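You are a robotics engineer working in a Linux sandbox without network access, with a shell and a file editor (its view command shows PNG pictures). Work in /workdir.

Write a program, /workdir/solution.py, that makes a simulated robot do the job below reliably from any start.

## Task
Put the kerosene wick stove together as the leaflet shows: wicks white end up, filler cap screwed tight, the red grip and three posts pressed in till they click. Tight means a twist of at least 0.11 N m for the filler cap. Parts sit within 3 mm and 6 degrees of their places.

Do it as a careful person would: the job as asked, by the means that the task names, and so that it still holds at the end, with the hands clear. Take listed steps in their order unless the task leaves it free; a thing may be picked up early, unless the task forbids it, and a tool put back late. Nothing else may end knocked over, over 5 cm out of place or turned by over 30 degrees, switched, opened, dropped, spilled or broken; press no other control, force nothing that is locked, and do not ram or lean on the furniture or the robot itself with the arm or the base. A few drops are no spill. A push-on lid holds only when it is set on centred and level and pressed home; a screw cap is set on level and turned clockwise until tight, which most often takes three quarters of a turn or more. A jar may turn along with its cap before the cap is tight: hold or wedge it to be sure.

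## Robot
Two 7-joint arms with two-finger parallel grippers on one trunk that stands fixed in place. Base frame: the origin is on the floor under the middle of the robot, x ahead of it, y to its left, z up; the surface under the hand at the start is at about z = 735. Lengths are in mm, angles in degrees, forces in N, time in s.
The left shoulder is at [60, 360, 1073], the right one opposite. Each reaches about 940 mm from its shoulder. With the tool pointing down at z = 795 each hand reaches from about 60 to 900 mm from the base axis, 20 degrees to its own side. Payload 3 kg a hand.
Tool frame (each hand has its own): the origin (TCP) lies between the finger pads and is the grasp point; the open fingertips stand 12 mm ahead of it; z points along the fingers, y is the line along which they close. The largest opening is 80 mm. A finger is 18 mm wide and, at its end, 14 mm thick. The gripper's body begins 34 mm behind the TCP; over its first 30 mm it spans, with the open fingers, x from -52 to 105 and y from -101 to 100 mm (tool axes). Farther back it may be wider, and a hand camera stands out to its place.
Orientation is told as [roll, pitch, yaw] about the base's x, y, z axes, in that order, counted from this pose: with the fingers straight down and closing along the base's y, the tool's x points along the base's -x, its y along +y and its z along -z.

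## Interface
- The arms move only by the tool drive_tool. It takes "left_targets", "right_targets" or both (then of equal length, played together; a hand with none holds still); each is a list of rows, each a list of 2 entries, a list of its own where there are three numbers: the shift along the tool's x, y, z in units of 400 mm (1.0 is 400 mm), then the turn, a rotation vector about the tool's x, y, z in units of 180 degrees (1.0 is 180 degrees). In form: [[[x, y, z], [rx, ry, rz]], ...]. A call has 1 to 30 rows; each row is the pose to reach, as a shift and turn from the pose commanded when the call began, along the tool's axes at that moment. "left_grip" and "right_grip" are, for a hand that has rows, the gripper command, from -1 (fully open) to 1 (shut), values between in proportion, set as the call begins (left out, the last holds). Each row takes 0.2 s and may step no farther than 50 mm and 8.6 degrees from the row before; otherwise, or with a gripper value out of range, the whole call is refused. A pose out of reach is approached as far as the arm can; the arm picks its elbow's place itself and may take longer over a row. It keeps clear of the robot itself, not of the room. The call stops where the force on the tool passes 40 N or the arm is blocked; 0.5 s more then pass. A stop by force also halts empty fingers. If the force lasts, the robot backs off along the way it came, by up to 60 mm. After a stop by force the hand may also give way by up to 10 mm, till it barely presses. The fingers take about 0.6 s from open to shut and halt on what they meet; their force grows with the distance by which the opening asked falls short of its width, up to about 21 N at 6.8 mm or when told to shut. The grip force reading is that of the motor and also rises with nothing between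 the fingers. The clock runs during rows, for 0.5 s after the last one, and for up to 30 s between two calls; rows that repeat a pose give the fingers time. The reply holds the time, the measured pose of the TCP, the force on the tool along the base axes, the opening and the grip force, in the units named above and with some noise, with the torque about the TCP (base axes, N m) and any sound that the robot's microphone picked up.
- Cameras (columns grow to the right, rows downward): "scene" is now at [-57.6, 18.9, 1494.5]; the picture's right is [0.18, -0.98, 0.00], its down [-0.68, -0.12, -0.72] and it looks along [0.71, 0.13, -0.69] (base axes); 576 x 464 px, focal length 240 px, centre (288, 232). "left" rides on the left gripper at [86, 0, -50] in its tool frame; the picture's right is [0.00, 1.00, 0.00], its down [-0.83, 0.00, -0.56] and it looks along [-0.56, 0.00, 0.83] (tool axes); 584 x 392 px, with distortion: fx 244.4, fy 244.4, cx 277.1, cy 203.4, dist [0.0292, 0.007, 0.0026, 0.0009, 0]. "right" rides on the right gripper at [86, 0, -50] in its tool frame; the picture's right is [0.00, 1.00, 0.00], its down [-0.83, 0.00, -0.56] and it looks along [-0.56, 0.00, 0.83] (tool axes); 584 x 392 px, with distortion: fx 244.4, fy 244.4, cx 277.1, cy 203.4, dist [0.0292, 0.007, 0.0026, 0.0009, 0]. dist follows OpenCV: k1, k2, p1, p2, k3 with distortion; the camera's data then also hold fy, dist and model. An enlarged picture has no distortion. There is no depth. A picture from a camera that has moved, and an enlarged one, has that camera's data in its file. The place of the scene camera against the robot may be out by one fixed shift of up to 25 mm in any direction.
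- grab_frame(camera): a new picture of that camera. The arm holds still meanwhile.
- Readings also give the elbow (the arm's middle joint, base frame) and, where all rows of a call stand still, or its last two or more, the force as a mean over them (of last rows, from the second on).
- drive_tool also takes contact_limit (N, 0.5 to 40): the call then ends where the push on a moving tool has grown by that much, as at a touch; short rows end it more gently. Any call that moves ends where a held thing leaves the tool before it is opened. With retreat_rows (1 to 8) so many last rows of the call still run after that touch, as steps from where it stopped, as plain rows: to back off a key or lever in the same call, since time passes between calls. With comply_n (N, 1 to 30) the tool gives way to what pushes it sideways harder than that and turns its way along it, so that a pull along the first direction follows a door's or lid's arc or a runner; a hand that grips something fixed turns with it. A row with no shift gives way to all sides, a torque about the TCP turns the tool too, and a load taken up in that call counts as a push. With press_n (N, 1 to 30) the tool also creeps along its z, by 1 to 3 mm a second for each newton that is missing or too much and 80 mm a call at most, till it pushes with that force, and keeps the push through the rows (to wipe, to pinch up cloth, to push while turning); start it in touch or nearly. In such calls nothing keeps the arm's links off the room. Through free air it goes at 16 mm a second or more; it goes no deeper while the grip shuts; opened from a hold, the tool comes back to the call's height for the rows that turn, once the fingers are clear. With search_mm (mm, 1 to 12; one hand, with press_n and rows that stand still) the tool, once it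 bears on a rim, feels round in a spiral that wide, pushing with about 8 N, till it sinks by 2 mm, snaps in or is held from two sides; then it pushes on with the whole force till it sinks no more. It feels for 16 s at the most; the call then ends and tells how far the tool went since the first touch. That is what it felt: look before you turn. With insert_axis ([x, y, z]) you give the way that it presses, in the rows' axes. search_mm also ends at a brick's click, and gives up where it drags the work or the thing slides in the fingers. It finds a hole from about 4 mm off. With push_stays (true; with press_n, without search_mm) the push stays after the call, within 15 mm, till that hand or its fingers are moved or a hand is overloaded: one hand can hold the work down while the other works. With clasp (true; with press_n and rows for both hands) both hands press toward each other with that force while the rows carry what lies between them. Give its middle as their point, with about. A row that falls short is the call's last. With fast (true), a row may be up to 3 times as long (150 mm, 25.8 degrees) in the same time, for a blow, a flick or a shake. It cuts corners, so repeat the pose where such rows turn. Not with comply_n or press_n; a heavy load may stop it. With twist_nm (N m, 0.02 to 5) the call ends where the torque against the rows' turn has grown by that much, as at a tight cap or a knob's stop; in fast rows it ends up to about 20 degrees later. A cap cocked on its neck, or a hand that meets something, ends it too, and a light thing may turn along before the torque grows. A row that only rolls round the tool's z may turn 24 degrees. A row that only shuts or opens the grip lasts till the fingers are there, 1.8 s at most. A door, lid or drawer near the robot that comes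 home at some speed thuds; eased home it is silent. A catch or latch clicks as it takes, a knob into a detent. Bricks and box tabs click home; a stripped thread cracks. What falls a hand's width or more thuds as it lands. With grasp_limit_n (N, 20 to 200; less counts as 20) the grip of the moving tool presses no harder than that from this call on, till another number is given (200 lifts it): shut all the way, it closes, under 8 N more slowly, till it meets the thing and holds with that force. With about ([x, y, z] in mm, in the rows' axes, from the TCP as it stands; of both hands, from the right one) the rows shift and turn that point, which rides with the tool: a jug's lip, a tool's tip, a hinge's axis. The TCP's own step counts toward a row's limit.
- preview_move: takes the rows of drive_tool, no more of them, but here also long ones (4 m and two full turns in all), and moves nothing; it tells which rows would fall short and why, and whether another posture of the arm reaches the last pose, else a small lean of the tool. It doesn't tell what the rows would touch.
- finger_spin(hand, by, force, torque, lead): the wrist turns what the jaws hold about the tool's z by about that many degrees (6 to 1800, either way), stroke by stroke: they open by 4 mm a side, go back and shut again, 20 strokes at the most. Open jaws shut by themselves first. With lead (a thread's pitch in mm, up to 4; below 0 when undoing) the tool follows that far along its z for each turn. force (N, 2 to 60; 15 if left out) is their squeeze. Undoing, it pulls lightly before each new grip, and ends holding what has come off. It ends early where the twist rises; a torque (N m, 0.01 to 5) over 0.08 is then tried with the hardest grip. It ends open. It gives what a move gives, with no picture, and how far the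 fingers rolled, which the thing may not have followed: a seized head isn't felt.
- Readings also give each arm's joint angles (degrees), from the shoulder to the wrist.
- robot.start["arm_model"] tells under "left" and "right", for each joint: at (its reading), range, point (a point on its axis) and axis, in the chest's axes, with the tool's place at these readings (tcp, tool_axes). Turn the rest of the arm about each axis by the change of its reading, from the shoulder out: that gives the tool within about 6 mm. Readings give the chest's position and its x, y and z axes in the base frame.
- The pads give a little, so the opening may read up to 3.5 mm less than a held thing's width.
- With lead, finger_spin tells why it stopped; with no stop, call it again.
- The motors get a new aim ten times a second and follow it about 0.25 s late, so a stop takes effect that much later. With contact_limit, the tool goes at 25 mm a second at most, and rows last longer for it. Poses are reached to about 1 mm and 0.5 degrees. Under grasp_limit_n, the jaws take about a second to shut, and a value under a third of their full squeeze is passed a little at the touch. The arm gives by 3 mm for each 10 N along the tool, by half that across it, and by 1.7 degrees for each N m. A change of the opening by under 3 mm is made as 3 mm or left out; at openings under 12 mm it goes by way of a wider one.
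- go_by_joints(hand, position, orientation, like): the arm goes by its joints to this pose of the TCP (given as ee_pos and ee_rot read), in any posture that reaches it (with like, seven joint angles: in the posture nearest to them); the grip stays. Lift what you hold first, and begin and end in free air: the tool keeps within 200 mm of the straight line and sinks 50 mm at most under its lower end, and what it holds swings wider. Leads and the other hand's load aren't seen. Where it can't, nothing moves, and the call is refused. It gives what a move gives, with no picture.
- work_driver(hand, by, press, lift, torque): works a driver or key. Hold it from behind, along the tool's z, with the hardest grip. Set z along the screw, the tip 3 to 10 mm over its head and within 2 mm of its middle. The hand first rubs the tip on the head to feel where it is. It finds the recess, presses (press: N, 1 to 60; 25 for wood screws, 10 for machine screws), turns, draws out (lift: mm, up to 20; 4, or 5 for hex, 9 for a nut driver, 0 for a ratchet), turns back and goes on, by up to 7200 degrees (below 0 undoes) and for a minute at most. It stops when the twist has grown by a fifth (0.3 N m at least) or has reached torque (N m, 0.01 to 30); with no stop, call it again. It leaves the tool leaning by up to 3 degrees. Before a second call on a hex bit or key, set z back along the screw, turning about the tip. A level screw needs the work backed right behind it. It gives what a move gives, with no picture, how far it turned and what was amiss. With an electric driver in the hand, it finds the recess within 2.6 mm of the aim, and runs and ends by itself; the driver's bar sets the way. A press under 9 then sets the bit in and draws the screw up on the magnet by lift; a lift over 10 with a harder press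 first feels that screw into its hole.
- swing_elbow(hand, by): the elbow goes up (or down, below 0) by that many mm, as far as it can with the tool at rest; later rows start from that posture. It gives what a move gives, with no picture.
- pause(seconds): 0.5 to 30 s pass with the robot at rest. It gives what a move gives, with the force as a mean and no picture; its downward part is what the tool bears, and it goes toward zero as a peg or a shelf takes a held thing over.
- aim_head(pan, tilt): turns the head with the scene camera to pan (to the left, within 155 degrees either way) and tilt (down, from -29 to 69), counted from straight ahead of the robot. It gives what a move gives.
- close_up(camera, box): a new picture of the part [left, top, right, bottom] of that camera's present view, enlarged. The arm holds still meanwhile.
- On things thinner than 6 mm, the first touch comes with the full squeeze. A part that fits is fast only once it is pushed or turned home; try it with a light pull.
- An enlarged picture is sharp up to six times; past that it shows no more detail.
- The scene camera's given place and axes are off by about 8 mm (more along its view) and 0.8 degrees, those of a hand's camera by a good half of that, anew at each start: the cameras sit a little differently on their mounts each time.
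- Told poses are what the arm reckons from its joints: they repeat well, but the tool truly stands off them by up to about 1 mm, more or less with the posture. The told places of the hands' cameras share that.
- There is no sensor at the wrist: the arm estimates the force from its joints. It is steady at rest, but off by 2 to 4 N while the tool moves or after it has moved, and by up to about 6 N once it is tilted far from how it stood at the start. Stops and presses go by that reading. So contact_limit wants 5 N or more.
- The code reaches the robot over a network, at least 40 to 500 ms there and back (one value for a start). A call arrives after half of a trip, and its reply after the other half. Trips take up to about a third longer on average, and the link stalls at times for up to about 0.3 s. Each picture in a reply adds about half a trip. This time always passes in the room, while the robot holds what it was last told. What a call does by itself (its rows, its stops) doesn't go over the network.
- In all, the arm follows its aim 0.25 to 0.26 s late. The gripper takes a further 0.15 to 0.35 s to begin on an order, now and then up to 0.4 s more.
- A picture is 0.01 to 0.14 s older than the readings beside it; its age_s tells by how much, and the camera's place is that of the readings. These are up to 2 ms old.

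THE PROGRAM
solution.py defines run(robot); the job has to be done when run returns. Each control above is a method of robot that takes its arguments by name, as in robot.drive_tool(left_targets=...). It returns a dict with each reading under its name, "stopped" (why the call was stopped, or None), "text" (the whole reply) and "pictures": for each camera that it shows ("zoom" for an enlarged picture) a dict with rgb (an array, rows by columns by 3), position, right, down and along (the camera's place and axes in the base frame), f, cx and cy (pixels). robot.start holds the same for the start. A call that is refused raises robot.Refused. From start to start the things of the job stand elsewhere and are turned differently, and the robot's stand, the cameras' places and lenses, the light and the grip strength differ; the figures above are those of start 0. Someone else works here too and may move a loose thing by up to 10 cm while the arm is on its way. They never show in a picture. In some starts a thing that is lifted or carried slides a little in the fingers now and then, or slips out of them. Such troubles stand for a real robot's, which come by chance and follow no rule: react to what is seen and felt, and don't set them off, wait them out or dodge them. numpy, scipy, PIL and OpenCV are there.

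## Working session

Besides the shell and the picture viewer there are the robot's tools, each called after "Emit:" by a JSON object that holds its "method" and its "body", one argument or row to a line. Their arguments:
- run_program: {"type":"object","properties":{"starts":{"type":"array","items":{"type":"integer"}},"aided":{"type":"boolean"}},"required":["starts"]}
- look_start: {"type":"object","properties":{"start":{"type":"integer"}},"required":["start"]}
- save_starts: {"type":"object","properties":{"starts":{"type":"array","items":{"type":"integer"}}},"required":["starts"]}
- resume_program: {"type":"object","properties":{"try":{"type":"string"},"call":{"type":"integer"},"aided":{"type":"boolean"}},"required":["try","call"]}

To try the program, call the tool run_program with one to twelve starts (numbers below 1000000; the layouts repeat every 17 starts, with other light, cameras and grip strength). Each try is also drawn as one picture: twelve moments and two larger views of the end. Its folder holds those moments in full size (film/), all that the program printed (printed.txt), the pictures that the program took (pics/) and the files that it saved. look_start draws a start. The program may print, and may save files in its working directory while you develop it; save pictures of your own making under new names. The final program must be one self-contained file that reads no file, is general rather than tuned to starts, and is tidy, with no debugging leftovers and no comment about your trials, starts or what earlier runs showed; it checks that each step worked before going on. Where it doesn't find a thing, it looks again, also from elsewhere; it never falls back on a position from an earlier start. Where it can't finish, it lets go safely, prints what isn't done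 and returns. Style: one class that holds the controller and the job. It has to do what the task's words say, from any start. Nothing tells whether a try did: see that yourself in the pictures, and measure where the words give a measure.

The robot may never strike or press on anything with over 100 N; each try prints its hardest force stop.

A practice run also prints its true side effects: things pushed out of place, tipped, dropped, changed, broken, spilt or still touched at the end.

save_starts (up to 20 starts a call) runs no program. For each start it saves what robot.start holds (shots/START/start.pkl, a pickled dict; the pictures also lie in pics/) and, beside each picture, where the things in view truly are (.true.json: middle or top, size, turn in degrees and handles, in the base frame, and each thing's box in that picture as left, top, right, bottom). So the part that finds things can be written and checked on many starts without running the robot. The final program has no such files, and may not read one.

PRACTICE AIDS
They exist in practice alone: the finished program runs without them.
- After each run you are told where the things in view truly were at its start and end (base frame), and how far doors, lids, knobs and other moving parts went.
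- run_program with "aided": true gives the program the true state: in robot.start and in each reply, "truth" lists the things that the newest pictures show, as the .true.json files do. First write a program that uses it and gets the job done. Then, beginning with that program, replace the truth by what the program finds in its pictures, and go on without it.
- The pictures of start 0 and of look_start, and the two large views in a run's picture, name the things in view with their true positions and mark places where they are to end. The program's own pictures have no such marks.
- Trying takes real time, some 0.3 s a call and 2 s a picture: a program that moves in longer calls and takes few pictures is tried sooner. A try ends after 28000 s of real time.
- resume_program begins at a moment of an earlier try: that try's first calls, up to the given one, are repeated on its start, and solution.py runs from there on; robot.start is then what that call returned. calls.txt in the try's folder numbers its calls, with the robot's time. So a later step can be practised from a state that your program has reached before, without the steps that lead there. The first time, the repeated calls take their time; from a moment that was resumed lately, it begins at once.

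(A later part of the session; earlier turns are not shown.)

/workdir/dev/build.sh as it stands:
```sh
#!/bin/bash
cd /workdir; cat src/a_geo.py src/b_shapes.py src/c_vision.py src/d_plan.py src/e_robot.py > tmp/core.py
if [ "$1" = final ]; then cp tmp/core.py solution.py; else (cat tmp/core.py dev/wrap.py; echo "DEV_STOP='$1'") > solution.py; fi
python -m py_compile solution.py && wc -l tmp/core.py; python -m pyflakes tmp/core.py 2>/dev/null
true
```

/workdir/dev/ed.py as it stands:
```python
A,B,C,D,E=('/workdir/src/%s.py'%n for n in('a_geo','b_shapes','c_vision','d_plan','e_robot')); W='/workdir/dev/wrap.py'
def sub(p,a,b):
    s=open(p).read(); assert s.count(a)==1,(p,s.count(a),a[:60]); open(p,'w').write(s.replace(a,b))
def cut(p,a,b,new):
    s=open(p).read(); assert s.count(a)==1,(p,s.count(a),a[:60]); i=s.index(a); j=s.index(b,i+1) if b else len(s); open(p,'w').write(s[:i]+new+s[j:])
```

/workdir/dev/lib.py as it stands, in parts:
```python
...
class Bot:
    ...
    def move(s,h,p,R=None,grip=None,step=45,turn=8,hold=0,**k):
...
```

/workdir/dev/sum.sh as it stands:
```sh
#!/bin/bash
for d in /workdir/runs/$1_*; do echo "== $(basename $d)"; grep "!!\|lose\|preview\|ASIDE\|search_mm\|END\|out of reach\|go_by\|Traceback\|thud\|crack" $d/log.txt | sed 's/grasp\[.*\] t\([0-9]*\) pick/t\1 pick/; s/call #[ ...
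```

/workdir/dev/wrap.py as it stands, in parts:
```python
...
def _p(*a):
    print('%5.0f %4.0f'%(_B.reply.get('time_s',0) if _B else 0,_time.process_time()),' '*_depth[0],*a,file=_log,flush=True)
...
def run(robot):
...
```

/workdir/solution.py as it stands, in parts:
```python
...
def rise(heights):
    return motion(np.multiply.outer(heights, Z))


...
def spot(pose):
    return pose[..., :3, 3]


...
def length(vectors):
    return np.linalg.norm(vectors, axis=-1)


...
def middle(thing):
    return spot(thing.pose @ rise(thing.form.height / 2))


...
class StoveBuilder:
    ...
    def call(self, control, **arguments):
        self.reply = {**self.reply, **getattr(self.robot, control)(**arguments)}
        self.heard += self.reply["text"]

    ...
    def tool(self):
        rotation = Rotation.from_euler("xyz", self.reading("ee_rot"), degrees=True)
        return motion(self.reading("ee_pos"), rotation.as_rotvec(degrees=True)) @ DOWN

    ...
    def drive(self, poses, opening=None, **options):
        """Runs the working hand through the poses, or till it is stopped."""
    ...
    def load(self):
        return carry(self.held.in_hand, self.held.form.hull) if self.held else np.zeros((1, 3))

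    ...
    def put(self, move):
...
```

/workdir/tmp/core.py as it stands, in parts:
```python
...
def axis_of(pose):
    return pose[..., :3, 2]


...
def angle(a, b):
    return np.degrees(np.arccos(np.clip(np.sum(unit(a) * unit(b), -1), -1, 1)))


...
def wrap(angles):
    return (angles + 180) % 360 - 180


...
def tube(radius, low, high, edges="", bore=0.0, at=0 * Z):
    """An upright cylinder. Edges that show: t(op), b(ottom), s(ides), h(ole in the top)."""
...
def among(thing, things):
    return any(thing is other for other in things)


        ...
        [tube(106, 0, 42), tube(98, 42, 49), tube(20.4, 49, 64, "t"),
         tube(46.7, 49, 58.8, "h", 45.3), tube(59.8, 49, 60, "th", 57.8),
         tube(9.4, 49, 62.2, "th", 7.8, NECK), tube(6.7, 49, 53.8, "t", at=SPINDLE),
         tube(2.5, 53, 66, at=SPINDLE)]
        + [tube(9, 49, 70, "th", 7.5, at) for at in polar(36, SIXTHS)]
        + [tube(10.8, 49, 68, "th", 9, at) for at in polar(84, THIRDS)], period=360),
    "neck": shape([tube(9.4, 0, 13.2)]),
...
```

```bash
cd /workdir && cat dev/h2.py | head -40; grep -h "calibrate\|survey" runs/024_start77/log.txt runs/024_start41/log.txt | cut -c1-200; python - <<'EOF'
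import sys; sys.path.insert(0,'dev')
from ed import *
sub(B,'tube(59.8, 49, 60, "th", 57.8)','tube(59.8, 49, 60, "sth", 57.8)')
sub(B,'[tube(9, 49, 70, "th", 7.5, at)','[tube(9, 49, 70, "sth", 7.5, at)')
sub(B,'[tube(10.8, 49, 68, "th", 9, at)','[tube(10.8, 49, 68, "sth", 9, at)')
EOF
dev/build.sh ""
```

```text
from h import *
import core
def report(t,T,tag=''):
    c=min((x for x in T if x[0]==t.kind),key=lambda x:length(x[1]-middle(t))); e=middle(t)-c[1]; tl=angle(axis_of(t.pose),Z)
    return (length(e[:2])>2.4 or abs(e[2])>2.5 or abs(tl-c[2])>2 or c[2]>2 or t.b<.37 or tag),' | %s%s e%s t%.0f%s/%d b%.2f'%(tag[:1],t.kind[:6],'%.0f,%.0f,%.0f'%tuple(e),tl,'@%.0f'%bearing(axis_of(t.pose)) if 1<tl<179 else '',c[2],t.b)
for run in [r for a in sys.argv[1:] for r in sorted(glob.glob(a))]:
    R=records(run); snap=R[0]['snap']; T=truth(run); b=builder(snap); rec=iter(R[:-1]); t0=time.time(); old=b.restore
    def restore(t,f,c): t.b=f.belief; old(t,f,c)
    class Stop(Exception): pass
    def stop(): raise Stop
    def use(h): b.hand=h
    b.restore=restore; b.look=lambda *a:[] if a[1] in(50,70) and '018' in run else [view(next(rec),b.mounts)]; b.use=use; b.find_lost=stop
    try: b.survey()
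    except Stop: pass
    bs={k:'%.0f'%(100*min([t.b for t in b.loose if t.kind==k] or [0])) for k in SEATS}
    f=lambda m:np.r_[spot(m),10*rotation_of(m)]
    print(run[9:],'%.0fs'%(time.time()-t0),*bs.values(),end='')
    for t in b.loose:
        bad,s=report(t,T)
        if bad: print(s,end='')
    for t in b.lost: print(' | MISSING '+t.kind if t.pose is None else report(t,T,'?')[1],end='')
    for i,c in enumerate(sorted([t for t in T if '018' in run and t[2]>3 and t[0] in('wick','red grip','wide sleeve')],key=lambda t:t[1][1])):
        n=len(b.loose); b.recognise([view(r,b.mounts) for _,r in zip(range(3),rec)],np.r_[c[1][:2],762],60)
        for t in b.loose[n:]: print(report(t,T,'!')[1],end='')
    print(' LOST',[t.kind for t in b.lost],flush=True)
   34    4   calibrate tank views5 [809.0 89.6 747.0|t0@155] [-4.4 -0.3  6.8  0.1 -3.1  3.6]
   82    7   calibrate racks views5 [626.9 -160.7 747.0|t0@113] [-1.9 -3.5  3.5  1.5 -4.   1. ]
  144   70  survey [array([-2.1, -3.3,  3. ,  1.7, -3.3, -0.3]), array([-5. , -0.6,  8. , -0.6, -1.9,  0.6])]
   34    4   calibrate tank views5 [858.7 190.2 747.0|t0@-62] [ 7.4  1.9  5.2 -1.6 -3.6  4.3]
   80    7   calibrate racks views5 [676.6 -59.1 747.0|t0@-70] [ 0.4 -2.7  4.3  0.8 -3.9  0. ]
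  140   73  survey [array([-0.7, -3. ,  4.1,  0.1, -1. , -3.1]), array([ 6.5,  1.8,  5.3, -1.8, -1.4,  3.2])]
1599 tmp/core.py
```

```bash
cd /workdir && sed -i 's/^    f=lambda m:np.r_\[spot(m),10\*rotation_of(m)\]$/    f=lambda m:np.r_[spot(m),10*rotation_of(m)]; print(spot(b.stove.pose),[f(m).round(1) for m in b.mounts.values()])/' dev/h2.py && (python dev/h2.py runs/024_start77 & python dev/h2.py runs/024_start41; wait)
```

```text
[809.14  89.48 746.98] [array([-2.1, -3.3,  3. ,  1.7, -3.3, -0.2]), array([-4.8, -0.7,  7.9, -0.8, -2.5,  0.5])]
start77 65s 59 47 50 54 51 63 51 51 41 | ?wick e-0,-1,-0 t90@-180/90 b0.36 LOST ['wick']
[858.77 190.36 747.  ] [array([-0.7, -3. ,  4.2,  0.1, -1.1, -3. ]), array([ 6.5,  1.8,  5.3, -1.8, -1.3,  2.9])]
start41 66s 59 49 48 54 46 59 51 47 37 | pan su e-2,-0,1 t0/0 b0.37 | ?wick e0,1,-0 t90@-179/90 b0.39 | ?wick e0,0,-0 t90@175/90 b0.41 LOST ['wick', 'wick']
```

Emit:
{"method": "run_program", "body": {
  "starts": [21,27,30,31,83,33]
}}

```text
start 21: the program ran to its end; ended at 768 s after 372 calls; force stops 0; side effects: none; picture: runs/025_start21/film.png
truly, at the start (base frame, mm): wick tube middle [631.0, -40.0, 770.0], turned -17.0 degrees; wick tube middle [695.0, -25.0, 770.0], turned -159.0 degrees; wick tube middle [660.0, -129.0, 770.0], turned -16.0 degrees; wick tube middle [621.0, -128.0, 758.0], turned 118.0 degrees; wick tube middle [691.0, 54.0, 770.0], turned 167.0 degrees; wick tube middle [620.0, -299.0, 758.0], turned 28.0 degrees; narrow pierced sleeve middle [799.0, 319.0, 789.0], turned 16.0 degrees; wide pierced sleeve middle [909.0, -252.0, 792.0], turned 32.0 degrees; burner drum middle [842.0, -75.0, 801.0], turned -90.0 degrees; flame spreader middle [677.0, 290.0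, 760.0], turned -90.0 degrees; pan support middle [786.0, 519.0, 757.0], turned -92.0 degrees; filler cap middle [672.0, 154.0, 756.0], turned -123.0 degrees; wick raiser grip middle [657.0, 39.0, 757.0], turned 11.0 degrees; stove post middle [727.0, -125.0, 814.0], turned -90.0 degrees; stove post middle [727.0, -170.0, 814.0], turned -90.0 degrees; stove post middle [727.0, -215.0, 814.0], turned -90.0 degrees
truly, at the end (base frame, mm): wick tube middle [722.0, 108.0, 820.0], turned -4.0 degrees; wick tube middle [721.0, 169.0, 820.0], turned -145.0 degrees; wick tube middle [776.0, 138.0, 820.0], turned 2.0 degrees; wick tube middle [757.0, 169.0, 820.0], turned 144.0 degrees; wick tube middle [704.0, 139.0, 820.0], turned 152.0 degrees; wick tube middle [758.0, 107.0, 820.0], turned -9.0 degrees; narrow pierced sleeve middle [740.0, 139.0, 839.0], turned 6.0 degrees; wide pierced sleeve middle [741.0, 139.0, 842.0], turned 65.0 degrees; burner drum middle [741.0, 138.0, 851.0], turned -76.0 degrees; flame spreader middle [739.0, 140.0, 886.0], turned -101.0 degrees; pan support middle [741.0, 138.0, 929.0], turned -90.0 degrees; filler cap middle [653.0, 138.0, 807.0], turned -117.0 degrees; wick raiser grip middle [783.0, 63.0, 811.0], turned -64.0 degrees; stove post middle [824.0, 138.0, 864.0], turned -68.0 degrees; stove post middle [698.0, 211.0, 864.0], turned -111.0 degrees; stove post middle [698.0, 65.0, 864.0], turned -72.0 degrees
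The stove is put together.

start 27: the program ran to its end; ended at 1050 s after 409 calls; force stops 0; side effects: none; picture: runs/025_start27/film.png
truly, at the start (base frame, mm): wick tube middle [696.0, -82.0, 770.0], turned -17.0 degrees; wick tube middle [611.0, -121.0, 758.0], turned 121.0 degrees; wick tube middle [679.0, -154.0, 770.0], turned 165.0 degrees; wick tube middle [746.0, -133.0, 770.0], turned 154.0 degrees; wick tube middle [618.0, -233.0, 758.0], turned 120.0 degrees; wick tube middle [671.0, -331.0, 770.0], turned -25.0 degrees; narrow pierced sleeve middle [807.0, 280.0, 789.0], turned -90.0 degrees; wide pierced sleeve middle [924.0, -279.0, 792.0], turned 18.0 degrees; burner drum middle [842.0, -125.0, 801.0], turned -90.0 degrees; flame spreader middle [677.0, 240.0, 760.0], turned -90.0 degrees; pan support middle [733.0, 425.0, 757.0], turned -75.0 degrees; filler cap middle [660.0, 71.0, 756.0], turned -50.0 degrees; wick raiser grip middle [600.0, 180.0, 747.0], turned 82.0 degrees; stove post middle [727.0, -175.0, 814.0], turned -90.0 degrees; stove post middle [727.0, -220.0, 814.0], turned -90.0 degrees; stove post middle [727.0, -265.0, 814.0], turned -90.0 degrees
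truly, at the end (base frame, mm): wick tube middle [758.0, 111.0, 820.0], turned 14.0 degrees; wick tube middle [723.0, 113.0, 820.0], turned 142.0 degrees; wick tube middle [756.0, 48.0, 820.0], turned -144.0 degrees; wick tube middle [775.0, 79.0, 820.0], turned 126.0 degrees; wick tube middle [703.0, 81.0, 820.0], turned -178.0 degrees; wick tube middle [720.0, 50.0, 820.0], turned -1.0 degrees; narrow pierced sleeve middle [739.0, 81.0, 839.0], turned -104.0 degrees; wide pierced sleeve middle [740.0, 82.0, 842.0], turned 47.0 degrees; burner drum middle [740.0, 80.0, 851.0], turned -78.0 degrees; flame spreader middle [739.0, 81.0, 886.0], turned -139.0 degrees; pan support middle [741.0, 80.0, 929.0], turned -92.0 degrees; filler cap middle [653.0, 83.0, 807.0], turned -50.0 degrees; wick raiser grip middle [780.0, 4.0, 811.0], turned -87.0 degrees; stove post middle [700.0, 155.0, 864.0], turned -72.0 degrees; stove post middle [695.0, 9.0, 864.0], turned -72.0 degrees; stove post middle [823.0, 78.0, 864.0], turned -36.0 degrees
The stove is put together.

start 30: the program ran to its end; ended at 755 s after 372 calls; force stops 0; side effects: none; picture: runs/025_start30/film.png
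truly, at the start (base frame, mm): wick tube middle [688.0, -39.0, 770.0], turned 155.0 degrees; wick tube middle [568.0, -79.0, 758.0], turned -71.0 degrees; wick tube middle [570.0, -118.0, 758.0], turned 162.0 degrees; wick tube middle [641.0, -65.0, 770.0], turned 23.0 degrees; wick tube middle [720.0, -270.0, 770.0], turned 166.0 degrees; wick tube middle [628.0, -184.0, 770.0], turned -30.0 degrees; narrow pierced sleeve middle [757.0, 330.0, 789.0], turned -90.0 degrees; wide pierced sleeve middle [864.0, -250.0, 792.0], turned 166.0 degrees; burner drum middle [792.0, -75.0, 801.0], turned -90.0 degrees; flame spreader middle [627.0, 290.0, 760.0], turned -90.0 degrees; pan support middle [683.0, 475.0, 757.0], turned -75.0 degrees; filler cap middle [695.0, 328.0, 756.0], turned -95.0 degrees; wick raiser grip middle [605.0, 72.0, 757.0], turned 158.0 degrees; stove post middle [677.0, -125.0, 814.0], turned -90.0 degrees; stove post middle [677.0, -170.0, 814.0], turned -90.0 degrees; stove post middle [677.0, -215.0, 814.0], turned -90.0 degrees
truly, at the end (base frame, mm): wick tube middle [724.0, 102.0, 820.0], turned 166.0 degrees; wick tube middle [706.0, 70.0, 820.0], turned -51.0 degrees; wick tube middle [669.0, 132.0, 820.0], turned -175.0 degrees; wick tube middle [706.0, 133.0, 820.0], turned 39.0 degrees; wick tube middle [652.0, 101.0, 820.0], turned -162.0 degrees; wick tube middle [671.0, 71.0, 820.0], turned -50.0 degrees; narrow pierced sleeve middle [689.0, 102.0, 839.0], turned -110.0 degrees; wide pierced sleeve middle [688.0, 102.0, 842.0], turned -152.0 degrees; burner drum middle [688.0, 101.0, 851.0], turned -82.0 degrees; flame spreader middle [688.0, 103.0, 886.0], turned -103.0 degrees; pan support middle [690.0, 101.0, 929.0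], turned -89.0 degrees; filler cap middle [601.0, 101.0, 807.0], turned -115.0 degrees; wick raiser grip middle [733.0, 27.0, 811.0], turned 162.0 degrees; stove post middle [772.0, 103.0, 864.0], turned -70.0 degrees; stove post middle [647.0, 28.0, 864.0], turned -75.0 degrees; stove post middle [646.0, 174.0, 864.0], turned -56.0 degrees
The stove is put together.

start 31: the program ran to its end; ended at 942 s after 429 calls; force stops 0; side effects: none; picture: runs/025_start31/film.png
truly, at the start (base frame, mm): wick tube middle [752.0, -71.0, 770.0], turned 177.0 degrees; wick tube middle [689.0, 16.0, 770.0], turned 149.0 degrees; wick tube middle [691.0, -86.0, 770.0], turned 132.0 degrees; wick tube middle [694.0, -121.0, 770.0], turned -113.0 degrees; wick tube middle [756.0, -155.0, 770.0], turned -112.0 degrees; wick tube middle [761.0, -306.0, 758.0], turned -16.0 degrees; narrow pierced sleeve middle [807.0, 330.0, 789.0], turned -90.0 degrees; wide pierced sleeve middle [866.0, -291.0, 792.0], turned -100.0 degrees; burner drum middle [876.0, -117.0, 801.0], turned -173.0 degrees; flame spreader middle [660.0, 197.0, 760.0], turned -93.0 degrees; pan support middle [774.0, 504.0, 757.0], turned 95.0 degrees; filler cap middle [735.0, 314.0, 756.0], turned 3.0 degrees; wick raiser grip middle [632.0, 136.0, 757.0], turned -170.0 degrees; stove post middle [727.0, -125.0, 814.0], turned -90.0 degrees; stove post middle [727.0, -170.0, 814.0], turned -90.0 degrees; stove post middle [727.0, -215.0, 814.0], turned -90.0 degrees
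truly, at the end (base frame, mm): wick tube middle [777.0, 147.0, 820.0], turned -165.0 degrees; wick tube middle [722.0, 118.0, 820.0], turned 159.0 degrees; wick tube middle [759.0, 180.0, 820.0], turned 157.0 degrees; wick tube middle [757.0, 116.0, 820.0], turned -84.0 degrees; narrow pierced sleeve middle [741.0, 148.0, 839.0], turned -110.0 degrees; wide pierced sleeve middle [740.0, 149.0, 842.0], turned -55.0 degrees; burner drum middle [742.0, 148.0, 851.0], turned -160.0 degrees; flame spreader middle [740.0, 149.0, 886.0], turned -99.0 degrees; pan support middle [740.0, 149.0, 929.0], turned 29.0 degrees; filler cap middle [653.0, 149.0, 807.0], turned -13.0 degrees; wick raiser grip middle [783.0, 72.0, 811.0], turned -160.0 degrees; stove post middle [697.0, 76.0, 864.0], turned -78.0 degrees; stove post middle [699.0, 222.0, 864.0], turned -126.0 degrees; stove post middle [824.0, 147.0, 864.0], turned -46.0 degrees
The stove is put together.

start 83: the program ran to its end; ended at 926 s after 403 calls; force stops 0; side effects: none; picture: runs/025_start83/film.png
truly, at the start (base frame, mm): wick tube middle [640.0, -81.0, 770.0], turned -58.0 degrees; wick tube middle [694.0, -13.0, 770.0], turned 66.0 degrees; wick tube middle [694.0, 16.0, 770.0], turned -122.0 degrees; wick tube middle [567.0, 25.0, 758.0], turned 105.0 degrees; wick tube middle [718.0, -135.0, 770.0], turned -21.0 degrees; wick tube middle [714.0, -205.0, 770.0], turned -83.0 degrees; narrow pierced sleeve middle [757.0, 380.0, 789.0], turned -90.0 degrees; wide pierced sleeve middle [798.0, -216.0, 792.0], turned 83.0 degrees; burner drum middle [792.0, -25.0, 801.0], turned -90.0 degrees; flame spreader middle [627.0, 340.0, 760.0], turned -90.0 degrees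; pan support middle [654.0, 551.0, 757.0], turned 77.0 degrees; filler cap middle [702.0, 366.0, 756.0], turned -85.0 degrees; wick raiser grip middle [582.0, 179.0, 757.0], turned 162.0 degrees; stove post middle [677.0, -75.0, 814.0], turned -90.0 degrees; stove post middle [677.0, -120.0, 814.0], turned -90.0 degrees; stove post middle [677.0, -165.0, 814.0], turned -90.0 degrees
truly, at the end (base frame, mm): wick tube middle [744.0, 154.0, 820.0], turned -124.0 degrees; wick tube middle [724.0, 185.0, 820.0], turned 83.0 degrees; wick tube middle [689.0, 184.0, 820.0], turned -133.0 degrees; wick tube middle [690.0, 121.0, 820.0], turned 118.0 degrees; wick tube middle [727.0, 122.0, 820.0], turned 26.0 degrees; wick tube middle [672.0, 151.0, 820.0], turned 174.0 degrees; narrow pierced sleeve middle [708.0, 153.0, 839.0], turned -107.0 degrees; wide pierced sleeve middle [709.0, 152.0, 842.0], turned 108.0 degrees; burner drum middle [709.0, 152.0, 851.0], turned -86.0 degrees; flame spreader middle [709.0, 153.0, 886.0], turned -111.0 degrees; pan support middle [707.0, 153.0, 929.0], turned 32.0 degrees; filler cap middle [621.0, 150.0, 807.0], turned -93.0 degrees; wick raiser grip middle [754.0, 79.0, 811.0], turned 150.0 degrees; stove post middle [664.0, 224.0, 864.0], turned -67.0 degrees; stove post middle [668.0, 79.0, 864.0], turned -75.0 degrees; stove post middle [792.0, 155.0, 864.0], turned -55.0 degrees
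The stove is put together.

start 33: the program ran to its end; ended at 1034 s after 433 calls; force stops 0; side effects: none; picture: runs/025_start33/film.png
truly, at the start (base frame, mm): wick tube middle [616.0, -86.0, 758.0], turned -112.0 degrees; wick tube middle [658.0, -139.0, 770.0], turned -70.0 degrees; wick tube middle [685.0, -47.0, 770.0], turned -1.0 degrees; wick tube middle [702.0, -145.0, 770.0], turned 21.0 degrees; wick tube middle [693.0, -346.0, 770.0], turned 133.0 degrees; wick tube middle [646.0, -321.0, 770.0], turned -148.0 degrees; narrow pierced sleeve middle [807.0, 280.0, 789.0], turned -90.0 degrees; wide pierced sleeve middle [816.0, -308.0, 792.0], turned 5.0 degrees; burner drum middle [842.0, -125.0, 801.0], turned -90.0 degrees; flame spreader middle [677.0, 240.0, 760.0], turned -90.0 degrees; pan support middle [773.0, 431.0, 757.0], turned 172.0 degrees; filler cap middle [675.0, 96.0, 756.0], turned -128.0 degrees; wick raiser grip middle [617.0, 160.0, 747.0], turned 89.0 degrees; stove post middle [727.0, -175.0, 814.0], turned -90.0 degrees; stove post middle [727.0, -220.0, 814.0], turned -90.0 degrees; stove post middle [727.0, -265.0, 814.0], turned -90.0 degrees
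truly, at the end (base frame, mm): wick tube middle [725.0, 114.0, 820.0], turned -93.0 degrees; wick tube middle [721.0, 52.0, 820.0], turned -36.0 degrees; wick tube middle [705.0, 84.0, 820.0], turned 12.0 degrees; wick tube middle [760.0, 112.0, 820.0], turned 53.0 degrees; wick tube middle [757.0, 49.0, 820.0], turned 132.0 degrees; narrow pierced sleeve middle [741.0, 81.0, 839.0], turned -107.0 degrees; wide pierced sleeve middle [741.0, 82.0, 842.0], turned 34.0 degrees; burner drum middle [741.0, 80.0, 851.0], turned -56.0 degrees; flame spreader middle [741.0, 81.0, 886.0], turned -62.0 degrees; pan support middle [740.0, 81.0, 929.0], turned 147.0 degrees; filler cap middle [654.0, 87.0, 807.0], turned -127.0 degrees; wick raiser grip middle [780.0, 4.0, 811.0], turned 178.0 degrees; stove post middle [825.0, 77.0, 864.0], turned -65.0 degrees; stove post middle [703.0, 157.0, 864.0], turned -65.0 degrees; stove post middle [695.0, 12.0, 864.0], turned -68.0 degrees
The stove is put together.
```

```bash
cd /workdir && dev/sum.sh 025 170 30; ls runs/025_start31 runs/025_start31/film; cat runs/025_start31/printed.txt
```

```text
== 025_start21
 129 45 checked #67 left filler cap cost2.5 t0 pick[672 154 763|t0@130 r23 s567] put[670 365 763|t0@-20 r25 s532] ASIDE
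 148 50 checked #79 left wick cost2.5 t5 pick[691 54 779|t5@-26 r45 s603] put[700 10 779|t5@-50 r23 s632] ASIDE
 768 87 END [] real 1573 mem 336
== 025_start27
 156 51 checked #75 left filler cap cost2.6 t0 pick[659 72 763|t0@95 r-74 s586] put[660 310 763|t0@-120 r-70 s524] ASIDE
 212 68 checked #98 left spreader cost6.3 t15 pick[676 242 773|t15@76 r-44 s548] put[735 290 773|t15@40 r-86 s567] ASIDE
 260 73 checked #111 right red grip cost27.0 t60 pick[589 183 755|t30@-7 r-105 s635] put[657 216 768|t60@-10 r70 s690] ASIDE
 348 75 {'press_n': 8, 'search_mm': 4} [780.3 4.8 820.3] F[-0.3 0.9 -0.1] op23.1 the left tool went since the first touch: [-0.3, 0.1, -7.9] | stopped in row 8 (left hand
 1050 122 END [] real 1860 mem 336
== 025_start30
 125 55 checked #67 left red grip cost2.7 t0 pick[605 72 765|t0@103 r86 s538] put[610 225 765|t0@30 r89 s489] ASIDE
 445 80 checked #206 left drum cost3.7 t20 pick[728 -82 843|t20@-83 r-9 s673] put[780 213 843|t20@-60 r-8 s606] ASIDE
 755 98 END [] real 1474 mem 336
== 025_start31
 126 46 checked #66 left spreader cost1.8 t0 pick[660 197 773|t0@132 r-38 s542] put[680 370 773|t0@-80 r-36 s540] ASIDE
 146 53 checked #79 left red grip cost7.1 t0 pick[632 136 765|t0@62 r-71 s536] put[665 280 765|t0@-120 r-67 s532] ASIDE
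 536 88 checked #226 right post cost2.5 t0 pick[727 -171 856|t0@83 r2 s605] put[650 45 856|t0@80 r1 s628] ASIDE
 557 106 checked #238 right post cost3.1 t5 pick[727 -125 856|t5@3 r-61 s603] put[715 0 856|t5@10 r-64 s643] ASIDE
 842 133 checked #374 right post cost2.4 t10 pick[727 -216 856|t10@27 r-29 s562] put[745 -30 856|t10@40 r-30 s639] ASIDE
 894 135 {'press_n': 8, 'search_mm': 4} [822.8 146.3 906.2] F[-0.8 1.1 0.6] op13.3 the left tool went since the first touch: [-0.7, 0.3, -15.6] | stopped in row 8 (left h
 942 138 END [] real 1793 mem 336
== 025_start33
 147 48 checked #75 left filler cap cost2.2 t0 pick[675 96 763|t0@100 r-81 s590] put[670 315 763|t0@-130 r-81 s534] ASIDE
 200 69 checked #98 left spreader cost2.8 t5 pick[677 240 773|t5@-13 r43 s533] put[730 295 773|t5@30 r81 s579] ASIDE
 248 74 checked #112 right red grip cost26.3 t60 pick[606 160 755|t30@0 r-95 s622] put[657 211 768|t60@-10 r70 s686] ASIDE
 754 97 {'press_n': 8, 'search_mm': 4} [677.1 80.1 908.6] F[-1.7 -3.3 6.6] op2.2 the right tool went since the first touch: [0.1, 5.2, -0.4]
 754 97 !! put ("the drum doesn't go down")
 754 100 checked #302 right drum cost2.2 t10 pick- put[752 -116 854|t10@100 r38 s641] ASIDE
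 1034 114 END [] real 1852 mem 336
== 025_start83
 442 69 checked #167 left drum cost1.5 t15 pick[762 32 838|t15@27 r-79 s658] put[780 512 838|t15@60 r-84 s616] ASIDE
 532 86 checked #205 right post cost0.5 t0 pick[677 -120 856|t0@86 r20 s574] put[610 -220 856|t0@80 r21 s480] ASIDE
 551 91 checked #217 right wick cost5.4 t5 pick[718 -135 775|t5@173 r-70 s630] put[665 -5 775|t5@-130 r-26 s636] ASIDE
 875 107 lose pan support [655.1 550.4 747.0|t0@-16]
 875 107 !! refit ("the pan support isn't where it was expected")
 925 112 END [] real 1724 mem 335
runs/025_start31:
calls.txt
film
film.png
log.txt
pics
printed.txt
solution.py
views.pkl

runs/025_start31/film:
00_0s.png
01_24s.png
02_60s.png
03_87s.png
04_143s.png
05_185s.png
06_244s.png
07_370s.png
08_459s.png
09_606s.png
10_790s.png
11_942s.png
The stove is put together.
```

View /workdir/runs/025_start31/film.png

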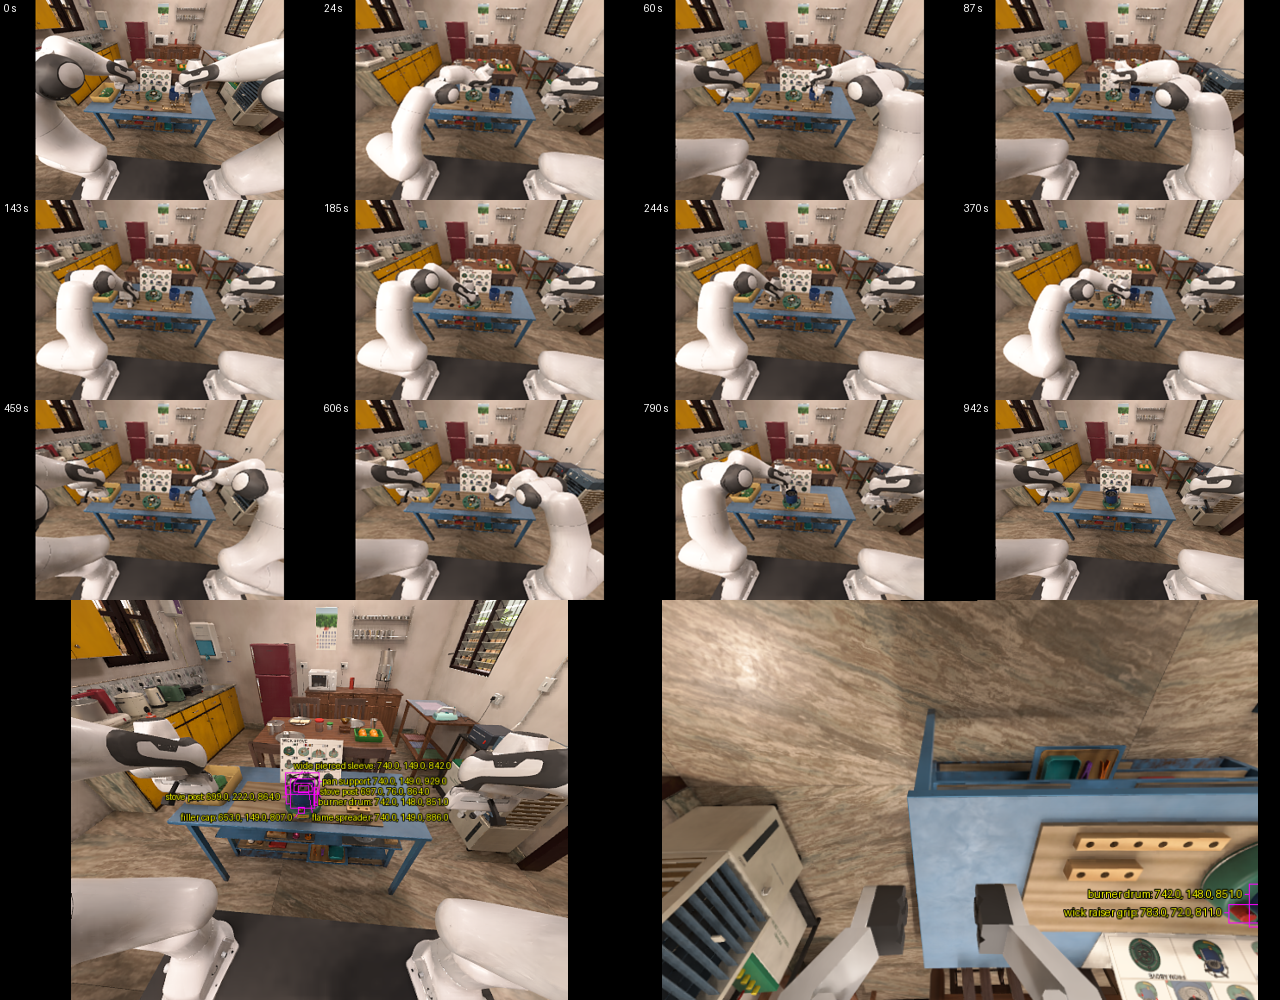

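```bash
cd /workdir && awk '$1>=660 && $1<=830' runs/025_start33/log.txt | cut -c1-200; echo; awk '$1>=855 && $1<=930' runs/025_start83/log.txt | cut -c1-200; echo;  awk '$1>=862 && $1<=910' runs/025_start31/log.txt | cut -c1-200
```

```text
  663   92     lower gap -0.8 err[-0.6 -0.8] F[-0.1 -1.4  0.7]
  670   93    refit_held #271 narrow sleeve d[-0.  -0.9  0.5] a0.5 rot[ 0.5 -0.3 -0. ] ev0.54/0.42 op50.4
  670   93    refit #271 tank [739.7 77.8 747.0|t0@20] d[ 0.5 -0.2 -0. ] a0.0 ev0.54/0.49
  675   93    lower gap 1.4 err[ 0.5 -0.1] F[ 1.1 -0.5  3.5]
  678   93    refit #275 tank [739.9 77.9 747.0|t0@14] d[0.2 0.1 0. ] a0.1 ev0.53/0.47
  678   93    refit #275 narrow sleeve [740.6 77.5 797.1|t0@168] d[ 0.3 -0.3  0.1] a0.5 ev0.62/0.75
  678   93   accept narrow sleeve [ 0.  0. 50.] off[ 0.7 -0.3  0.1]
  685   94   checked #277 right wide sleeve cost4.3 grasp[ 0.  50.3 78. ] t10 pick[781 -344 825|t10@-44 r87 s611] put[726 29 875|t10@-16 r87 s660] 
  692   94     refit #279 wide sleeve [816.7 -308.8 746.7|t1@155] d[ 0.2 -0.5 -0.3] a0.6 ev0.51/0.56
  696   95     lower gap 0.5 err[0.7 0.5] F[-0.2 -0.7  1.9]
  704   95    refit_held #285 wide sleeve d[-0.1  0.8  0.2] a0.6 rot[-0.5  0.3 -0.1] ev0.44/0.20 op3.1
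  704   95    refit #285 tank [740.9 77.8 747.0|t0@14] d[ 1.  -0.1 -0. ] a0.1 ev0.57/0.15
  710   95    lower gap 1.4 err[0.5 0.5] F[ 0.4 -0.8  3.4]
  714   95    refit #290 tank [741.1 77.5 747.0|t0@12] d[ 0.2 -0.3 -0. ] a0.1 ev0.54/0.31
  714   95    refit #290 wide sleeve [741.8 77.9 796.9|t0@-128] d[ 0.6  0.3 -0.1] a0.1 ev0.69/0.57
  714   95   accept wide sleeve [ 0.  0. 50.] off[ 0.7  0.4 -0.1]
  714   96   checked #291 right drum cost1.9 grasp[  0.   63.7 107. ] t10 pick[779 -114 854|t10@78 r18 s655] put[677 75 904|t10@92 r14 s649] 
  720   96     refit #293 drum [842.3 -125.6 746.7|t0@-163] d[ 0.4 -0.5 -0.3] a0.2 ev0.60/0.48
  724   96     lower gap -0.3 err[ 0.3 -0.3] F[ 1.5 -0.8  0.6]
  731   97    refit_held #298 drum d[ 0.4  0.1 -0.2] a0.2 rot[ 0.   0.2 -0. ] ev0.44/0.24 op2.3
  731   97    refit #298 tank [740.5 77.5 747.0|t0@12] d[-0.6  0.  -0. ] a0.0 ev0.48/0.12
  735   97     call #299 drive_tool  [676.9  74.9 909. ] F[ 0.6 -0.5  0.2] op2.2 stopped in row 9 (right hand): touch
  736   97     call #300 drive_tool  [677.   74.8 908.9] F[ 1.7 -1.2 -0.1] op2.2 stopped in row 2 (right hand): touch
  736   97    lower gap 6.8 err[-0.1 -0.1] F[ 1.7 -1.2 -0.1]
  754   97    call #301 drive_tool {'press_n': 8, 'search_mm': 4} [677.1  80.1 908.6] F[-1.7 -3.3  6.6] op2.2 the right tool went since the first touch: [0.1, 5.2, -0.4]
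  754   97    !! put RuntimeError("the drum doesn't go down")
  754  100   checked #302 right drum cost2.2 grasp[ -0.1  63.5 106.6] t10 pick- put[752 -116 854|t10@100 r38 s641] ASIDE
  765  100    refit_held #307 drum d[-1.3  0.1  0.2] a0.7 rot[-0.  -0.7  0. ] ev0.20/0.22 op2.2
  769  100     call #309 drive_tool  [ 752.8 -115.6  858.6] F[ 1.  -2.9 -0.6] op2.2 stopped in row 7 (right hand): touch
  771  100     call #310 drive_tool  [ 752.8 -115.6  858.6] F[ 0.9 -3.2 -0.7] op2.2 stopped in row 2 (right hand): touch
  771  100    lower gap 6.5 err[0.3 0.6] F[ 0.9 -3.2 -0.7]
  774  100    refit #313 drum [815.1 -104.7 746.6|t0@-117] d[ 0.1  0.2 -0.4] a0.1 ev0.67/0.53
  774  101   checked #314 right drum cost1.6 grasp[  0.   63.7 107. ] t5 pick[751 -108 854|t5@92 r29 s643] put[682 53 904|t5@112 r35 s656] 
  776  101     refit #316 drum [815.2 -104.4 746.3|t0@-166] d[-0.   0.4 -0.2] a0.1 ev0.65/0.48
  780  101     lower gap 0.9 err[ 0.3 -0.3] F[ 0.7  0.  -0.3]
  787  101    refit_held #321 drum d[0.1 1.8 0.8] a0.8 rot[-0.7 -0.2  0.1] ev0.39/0.20 op3.2
  787  101    refit #321 tank [740.8 81.7 747.0|t0@11] d[ 0.3  4.2 -0. ] a0.6 ev0.56/0.19
  794  101    lower gap 2.4 err[0.1 0.2] F[ 0.4 -2.   1.7]
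  797  102    refit #326 tank [740.7 81.1 747.0|t0@5] d[-0.2 -0.6 -0. ] a0.1 ev0.64/0.41
  797  102    refit #326 drum [741.3 81.8 796.7|t0@-31] d[ 0.8  0.5 -0.3] a0.2 ev0.66/0.49
  797  102   accept drum [ 0.  0. 50.] off[ 0.6  0.7 -0.3]
  804  102   checked #328 left spreader cost1.2 grasp[ 0.  0. 26.] t5 pick[729 295 773|t5@-65 r-23 s584] put[741 81 899|t5@-85 r-19 s640] 
  809  102     refit #330 spreader [728.9 294.2 747.0|t0@147] d[-0.4 -0.3  0. ] a0.5 ev0.67/1.00
  812  102     lower gap 0.7 err[-0.3  0.3] F[ 0.1 -0.3  1.2]
  820  102    refit_held #335 spreader d[ 0.4 -0.3  0.3] a0.1 rot[ 0.1 -0.  -0. ] ev0.47/0.49 op14.8
  820  103    refit #335 tank [740.1 82.0 747.0|t0@8] d[-0.6  0.9 -0. ] a0.2 ev0.62/0.41
  823  103    lower gap 1.0 err[ 0.3 -0.3] F[1.9 0.1 2.8]
  826  103    refit #339 tank [739.9 82.0 747.0|t0@11] d[-0.1  0.  -0. ] a0.1 ev0.66/0.42
  826  103    refit #339 spreader [739.9 80.8 873.0|t1@112] d[-0.2 -0.9  0. ] a1.4 ev0.54/1.00
  826  103   accept spreader [  0.   0. 126.] off[ 0.  -1.2  0. ]

  858  106     lower gap 0.1 err[1.  0.7] F[ 0.2  1.3 -0.1]
  862  106    call #371 drive_tool {'press_n': 24} [792.3 155.1 904.7] F[-5.3  1.2 23.4] op13.3 heard: snap
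  868  106    accept post [84.  0. 50.] off[-0.1 -0.3  0.2]
  868  107    refit #376 tank [707.7 153.0 747.0|t0@180] d[ 0.6 -0.4 -0. ] a0.1 ev0.60/0.22
  868  107   checked #377 left pan support cost0.7 grasp[-46.    0.   18.5] t0 pick[700 540 765|t0@164 r16 s586] put[732 114 936|t0@-0 r7 s631] 
  875  107      lose pan support [655.1 550.4 747.0|t0@-16]
  875  107      !! refit RuntimeError("the pan support isn't where it was expected")
  892  108   recognise #390 views3 near[655.1 550.4 762. ] lost['pan support']
  892  110    restore pan support [727.6 484.2 747.0|t0@-34] mid[727.6 484.1 758.2] b0.52 
  892  110   checked #391 left pan support cost0.7 grasp[-46.    0.   18.5] t0 pick[772 474 765|t0@146 r23 s642] put[732 114 936|t0@-0 r7 s631] 
  900  110     refit #393 pan support [727.8 483.8 746.8|t0@-15] d[ 0.2 -0.4 -0.2] a0.4 ev0.64/0.74
  904  110     lower gap 0.1 err[-0.1  0. ] F[ 0.2 -0.2 -0.2]
  913  110    refit_held #398 pan support d[-0.3  0.1  0.9] a0.4 rot[-0.  -0.4  0. ] ev0.64/0.58 op5.8
  913  111    refit #398 tank [708.1 153.0 747.0|t0@-178] d[ 0.4 -0.  -0. ] a0.1 ev0.57/0.39
  916  111     call #399 drive_tool  [732.3 113.4 937.2] F[-0.8  0.9 -0.4] op5.8 stopped in row 8 (left hand): touch
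  916  111    lower gap 1.5 err[ 0.4 -0.6] F[-0.8  0.9 -0.4]
  920  111    refit #402 tank [708.4 153.0 747.0|t0@-177] d[ 0.4  0.  -0. ] a0.1 ev0.58/0.35
  920  111    refit #402 pan support [708.0 153.1 918.2|t0@-68] d[-0.4  0.   0.2] a0.3 ev0.57/0.71
  920  111   accept pan support [  0.   0. 171.] off[-0.4  0.1  0.2]
  925  112  END [] real 1724 mem 335

  866  135   checked #387 left post cost2.0 grasp[  0.    0.  108.8] t20 pick[745 -30 856|t20@-40 r33 s638] put[825 147 906|t20@-6 r55 s642] 
  874  135     refit #391 post [743.0 -29.6 747.0|t2@-41] d[-0.1 -1.1 -0. ] a2.3 ev0.59/0.79
  879  135     lower gap -0.9 err[-0.1 -0.4] F[-0.5  1.9  1.6]
  886  135    refit_held #397 post d[ 1.4 -0.4 -1. ] a0.9 rot[ 0.1  0.9 -0. ] ev0.30/0.55 op13.3
  886  135    refit #397 tank [740.3 147.4 747.0|t0@104] d[-1.2 -1.   0. ] a0.0 ev0.51/0.15
  890  135     call #399 drive_tool  [824.9 146.  922.5] F[-1.3  0.7  0.8] op13.3 stopped in row 6 (left hand): touch
  891  135     call #400 drive_tool  [823.6 145.8 922.3] F[-0.6  2.5 -0.7] op13.3 stopped in row 3 (left hand): touch
  891  135    lower gap 19.3 err[-0.9 -0.2] F[-0.6  2.5 -0.7]
  894  135    call #401 drive_tool {'press_n': 8, 'search_mm': 4} [822.8 146.3 906.2] F[-0.8  1.1  0.6] op13.3 the left tool went since the first touch: [-0.7, 0.3, -15.6] | stopped in row 8 (left han
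  897  135    refit #404 tank [740.0 147.4 747.0|t0@104] d[-0.2 -0.1  0. ] a0.0 ev0.56/0.16
  897  135    refit #404 post [823.6 146.5 797.1|t3@-2] d[2.7 0.6 0. ] a2.6 ev0.58/0.45
  897  135    checked #405 left  cost1.1 grasp[  0.    0.  108.8] t20 pick- put[824 146 906|t20@-6 r56 s641] 
  899  136     refit #407 tank [739.7 147.2 747.0|t0@104] d[-0.4 -0.2 -0. ] a0.0 ev0.58/0.16
  902  136     lower gap 0.1 err[0.5 0.5] F[ 0.3  1.4 -0.6]
  906  136    call #410 drive_tool {'press_n': 24} [824.7 146.4 904.8] F[-7.5  2.3 23.5] op13.3 heard: snap
```

```bash
cd /workdir && grep -B5 -A6 "slipped out" runs/0[12]*/log.txt | cut -c6-260 | head -60
```

```text
021_start25/log.txt-  893  143   checked #371 right post cost1.9 grasp[  0.    0.  112.8] t15 pick[777 -171 860|t15@36 r-22 s607] put[742 47 909|t15@52 r-22 s659] 
021_start25/log.txt-  898  144     refit #373 post [777.0 -170.7 747.0|t0@131] d[-0.   0.3 -0. ] a0.1 ev0.60/0.55
021_start25/log.txt-  902  144     lower gap -0.1 err[ 0.2 -0.5] F[-1.6 -0.7 -0.1]
021_start25/log.txt-  905  144     call #376 drive_tool  [ 776.9 -171.2  939.3] F[-1.3  0.1  0.9] op0.0 stopped in row 6 (right hand): the held thing left the tool; the commanded pose is now the measured one
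021_start25/log.txt-  905  144     lose post [776.9 -171.0 826.6|t0@-54]
021_start25/log.txt:  905  144     !! travel RuntimeError('the post slipped out of the fingers')
021_start25/log.txt-  922  144   recognise #385 views3 near[ 777.  -171.1  762. ] lost['post']
021_start25/log.txt-  922  146    restore post [778.0 -171.0 747.0|t0@-76] mid[ 778.  -171.1  814. ] b0.51 
021_start25/log.txt-  922  146   checked #386 right post cost2.0 grasp[  0.    0.  112.8] t15 pick[778 -171 860|t15@34 r-25 s608] put[742 47 909|t15@52 r-22 s659] 
021_start25/log.txt-  928  146     refit #388 post [778.1 -171.0 747.0|t0@171] d[ 0.   0.1 -0. ] a0.1 ev0.66/0.53
021_start25/log.txt-  931  146     lower gap -0.5 err[-0.  -0.3] F[-0.2  0.6  1.2]
021_start25/log.txt-  939  146    refit_held #393 post d[ 0.3 -0.1 -0.4] a0.2 rot[-0.1  0.2  0. ] ev0.61/0.48 op13.0

024_start41/log.txt-  627  123   checked #265 left narrow sleeve cost0.1 grasp[ 0.  0. 67.] t5 pick[807 380 814|t5@6 r49 s644] put[739 154 864|t5@-11 r51 s604] 
024_start41/log.txt-  632  123     refit #267 narrow sleeve [807.0 380.0 747.0|t0@-147] d[ 0.2 -0.5 -0. ] a0.2 ev0.69/0.84
024_start41/log.txt-  635  123     lower gap -0.3 err[-0.5 -0. ] F[0.4 0.7 0.6]
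024_start41/log.txt-  639  123     call #270 drive_tool  [806.1 379.  902.5] F[ 0.8  1.  -1.6] op24.3 stopped in row 6 (left hand): the held thing left the tool; the commanded pose is now the measured one
024_start41/log.txt-  639  123     lose narrow sleeve [806.9 379.1 835.8|t0@-175]
024_start41/log.txt:  639  123     !! travel RuntimeError('the narrow sleeve slipped out of the fingers')
024_start41/log.txt-  654  124   recognise #279 views3 near[806.7 379.1 762. ] lost['narrow sleeve']
024_start41/log.txt-  654  125    restore narrow sleeve [805.1 378.6 747.0|t0@-90] mid[805.1 378.6 789. ] b0.58 
024_start41/log.txt-  654  125   checked #280 left narrow sleeve cost0.1 grasp[ 0.  0. 67.] t5 pick[805 379 814|t5@0 r44 s643] put[739 154 864|t5@-21 r41 s604] 
024_start41/log.txt-  660  125     refit #282 narrow sleeve [805.3 378.8 747.1|t0@-131] d[0.1 0.  0.1] a0.3 ev0.67/0.84
024_start41/log.txt-  663  125     lower gap 0.5 err[-0.   0.1] F[ 1.1 -0.3  0.5]
024_start41/log.txt-  670  125    refit_held #287 narrow sleeve d[0.1 0.  0.1] a0.1 rot[ 0.1  0.  -0. ] ev0.57/0.45 op50.5
```

```bash
cd /workdir && cat >> dev/wrap.py <<'EOF'
_NAMES={'burner drum':'drum','filler cap':'filler cap','flame spreader':'spreader','narrow pierced sleeve':'narrow sleeve','pan support':'pan support','stove post':'post','wick raiser grip':'red grip','wick tube':'wick','wide pierced sleeve':'wide sleeve'}
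def _drops(quota,low=25,high=70):
    b=_B; rnd=np.random.default_rng(int(_os.getcwd().split('start')[-1])); put=b.put; rec=b.recognise; quota=dict(quota)
    def dropping(move):
        k=b.held.kind
        if quota.get(k,0)>0 and length(spot(b.tool())-spot(move.pick if move.pick is not None else move.put))<10:
            quota[k]-=1; h=rnd.uniform(low,high); _p('FORCED DROP',k,'%.0f'%h)
            b.drive(rise([h/4,h/2,h])@b.tool()); b.drive(rise([5,15,30])@b.tool(),move.grasp.opening)
            b.call('pause',seconds=1)
        put(move)
    def recognise(views,near=None,span=None):
        lost=list(b.lost); rec(views,near,span)
        for t in lost if len(lost)<4 else ():
            T=[x for x in b.reply.get('truth',[]) if _NAMES.get(x.get('name'))==t.kind]
            if T and t.pose is not None:
                x=min(T,key=lambda x:length(np.array(x.get('middle',x.get('centre',[0,0,0])))-middle(t))); _p('TRUTH',{k:v for k,v in x.items() if k not in('box','size','handles')})
    b.put=dropping; b.recognise=recognise; b.run()
EOF
sed -i 's/grep "!!/grep "FORCED\\|TRUTH\\|!!/' dev/sum.sh
dev/build.sh '_drops({"red grip":1,"filler cap":1,"wick":2,"narrow sleeve":1,"wide sleeve":1,"drum":1,"spreader":1,"post":2,"pan support":1})'; tail -1 solution.py; python - <<'EOF'
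import json,glob
f=glob.glob('/workdir/shots/0/pics/*scene*.true.json')[0]
d=json.load(open(f)); print(type(d)); print((d if isinstance(d,list) else list(d.values())[0])[:2])
EOF
```

```text
1599 tmp/core.py
DEV_STOP='_drops({"red grip":1,"filler cap":1,"wick":2,"narrow sleeve":1,"wide sleeve":1,"drum":1,"spreader":1,"post":2,"pan support":1})'
<class 'dict'>Traceback (most recent call last):
  File "<stdin>", line 3, in <module>
TypeError: 'float' object is not subscriptable
```

```bash
cd /workdir && python - <<'EOF'
import json,glob
f=glob.glob('/workdir/shots/0/pics/*scene*.true.json')[0]
d=json.load(open(f)); print(list(d.keys())); print(str(d)[:700])
EOF
cat dev/lay.py | head -20
```

```text
['time_s', 'things']
{'time_s': 0.0, 'things': [{'name': 'wick tube', 'centre': [691.0, -17.0, 770.0], 'size': [12.0, 12.0, 46.0], 'yaw': -178.0, 'tilt': 0, 'foot_top_z': [747.0, 793.0]}, {'name': 'wick tube', 'centre': [615.0, -67.0, 758.0], 'size': [12.0, 12.0, 46.0], 'yaw': 42.0, 'tilt': 0, 'foot_top_z': [735.0, 781.0]}, {'name': 'wick tube', 'centre': [726.0, -90.0, 770.0], 'size': [12.0, 12.0, 46.0], 'yaw': 87.0, 'tilt': 0, 'foot_top_z': [747.0, 793.0]}, {'name': 'wick tube', 'centre': [718.0, -133.0, 770.0], 'size': [12.0, 12.0, 46.0], 'yaw': 162.0, 'tilt': 0, 'foot_top_z': [747.0, 793.0]}, {'name': 'wick tube', 'centre': [667.0, -326.0, 770.0], 'size': [12.0, 12.0, 46.0], 'yaw': 119.0, 'tilt': 0, 'foot_to
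import json,glob,sys
def lay(k):
    out={}
    for f in sorted(glob.glob(f'/workdir/shots/{k}/pics/*.true.json')):
        d=json.load(open(f))
        if isinstance(d,dict): d=d.get('things',d)
        for t in d:
            out[(t['name'],tuple(t['centre']))]=t
    return list(out.values())
if __name__=='__main__':
    for k in map(int,sys.argv[1:]):
        print('layout',k)
        for t in sorted(lay(k),key=lambda t:t['name']): print('  ',t['name'],t['centre'],t.get('size'),t['yaw'],t['tilt'],t['foot_top_z'])
```

```bash
cd /workdir && python - <<'EOF'
p='dev/wrap.py'; s=open(p).read()
s=s.replace("T=[x for x in b.reply.get('truth',[]) if _NAMES.get(x.get('name'))==t.kind]","T=b.reply.get('truth',[]); T=T.get('things',[]) if isinstance(T,dict) else T; T=[x for x in T if _NAMES.get(x.get('name'))==t.kind]")
s=s.replace("_p('TRUTH',{k:v for k,v in x.items() if k not in('box','size','handles')})","_p('TRUTH',t.kind,x.get('centre'),'tilt',x.get('tilt'),'believed',middle(t),'t%.0f'%angle(axis_of(t.pose),Z),'LOST' if among(t,b.lost) else '')")
open(p,'w').write(s)
EOF
dev/build.sh '_drops({"red grip":1,"filler cap":1,"wick":2,"narrow sleeve":1,"wide sleeve":1,"drum":1,"spreader":1,"post":2,"pan support":1})'
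```

```text
1599 tmp/core.py
```

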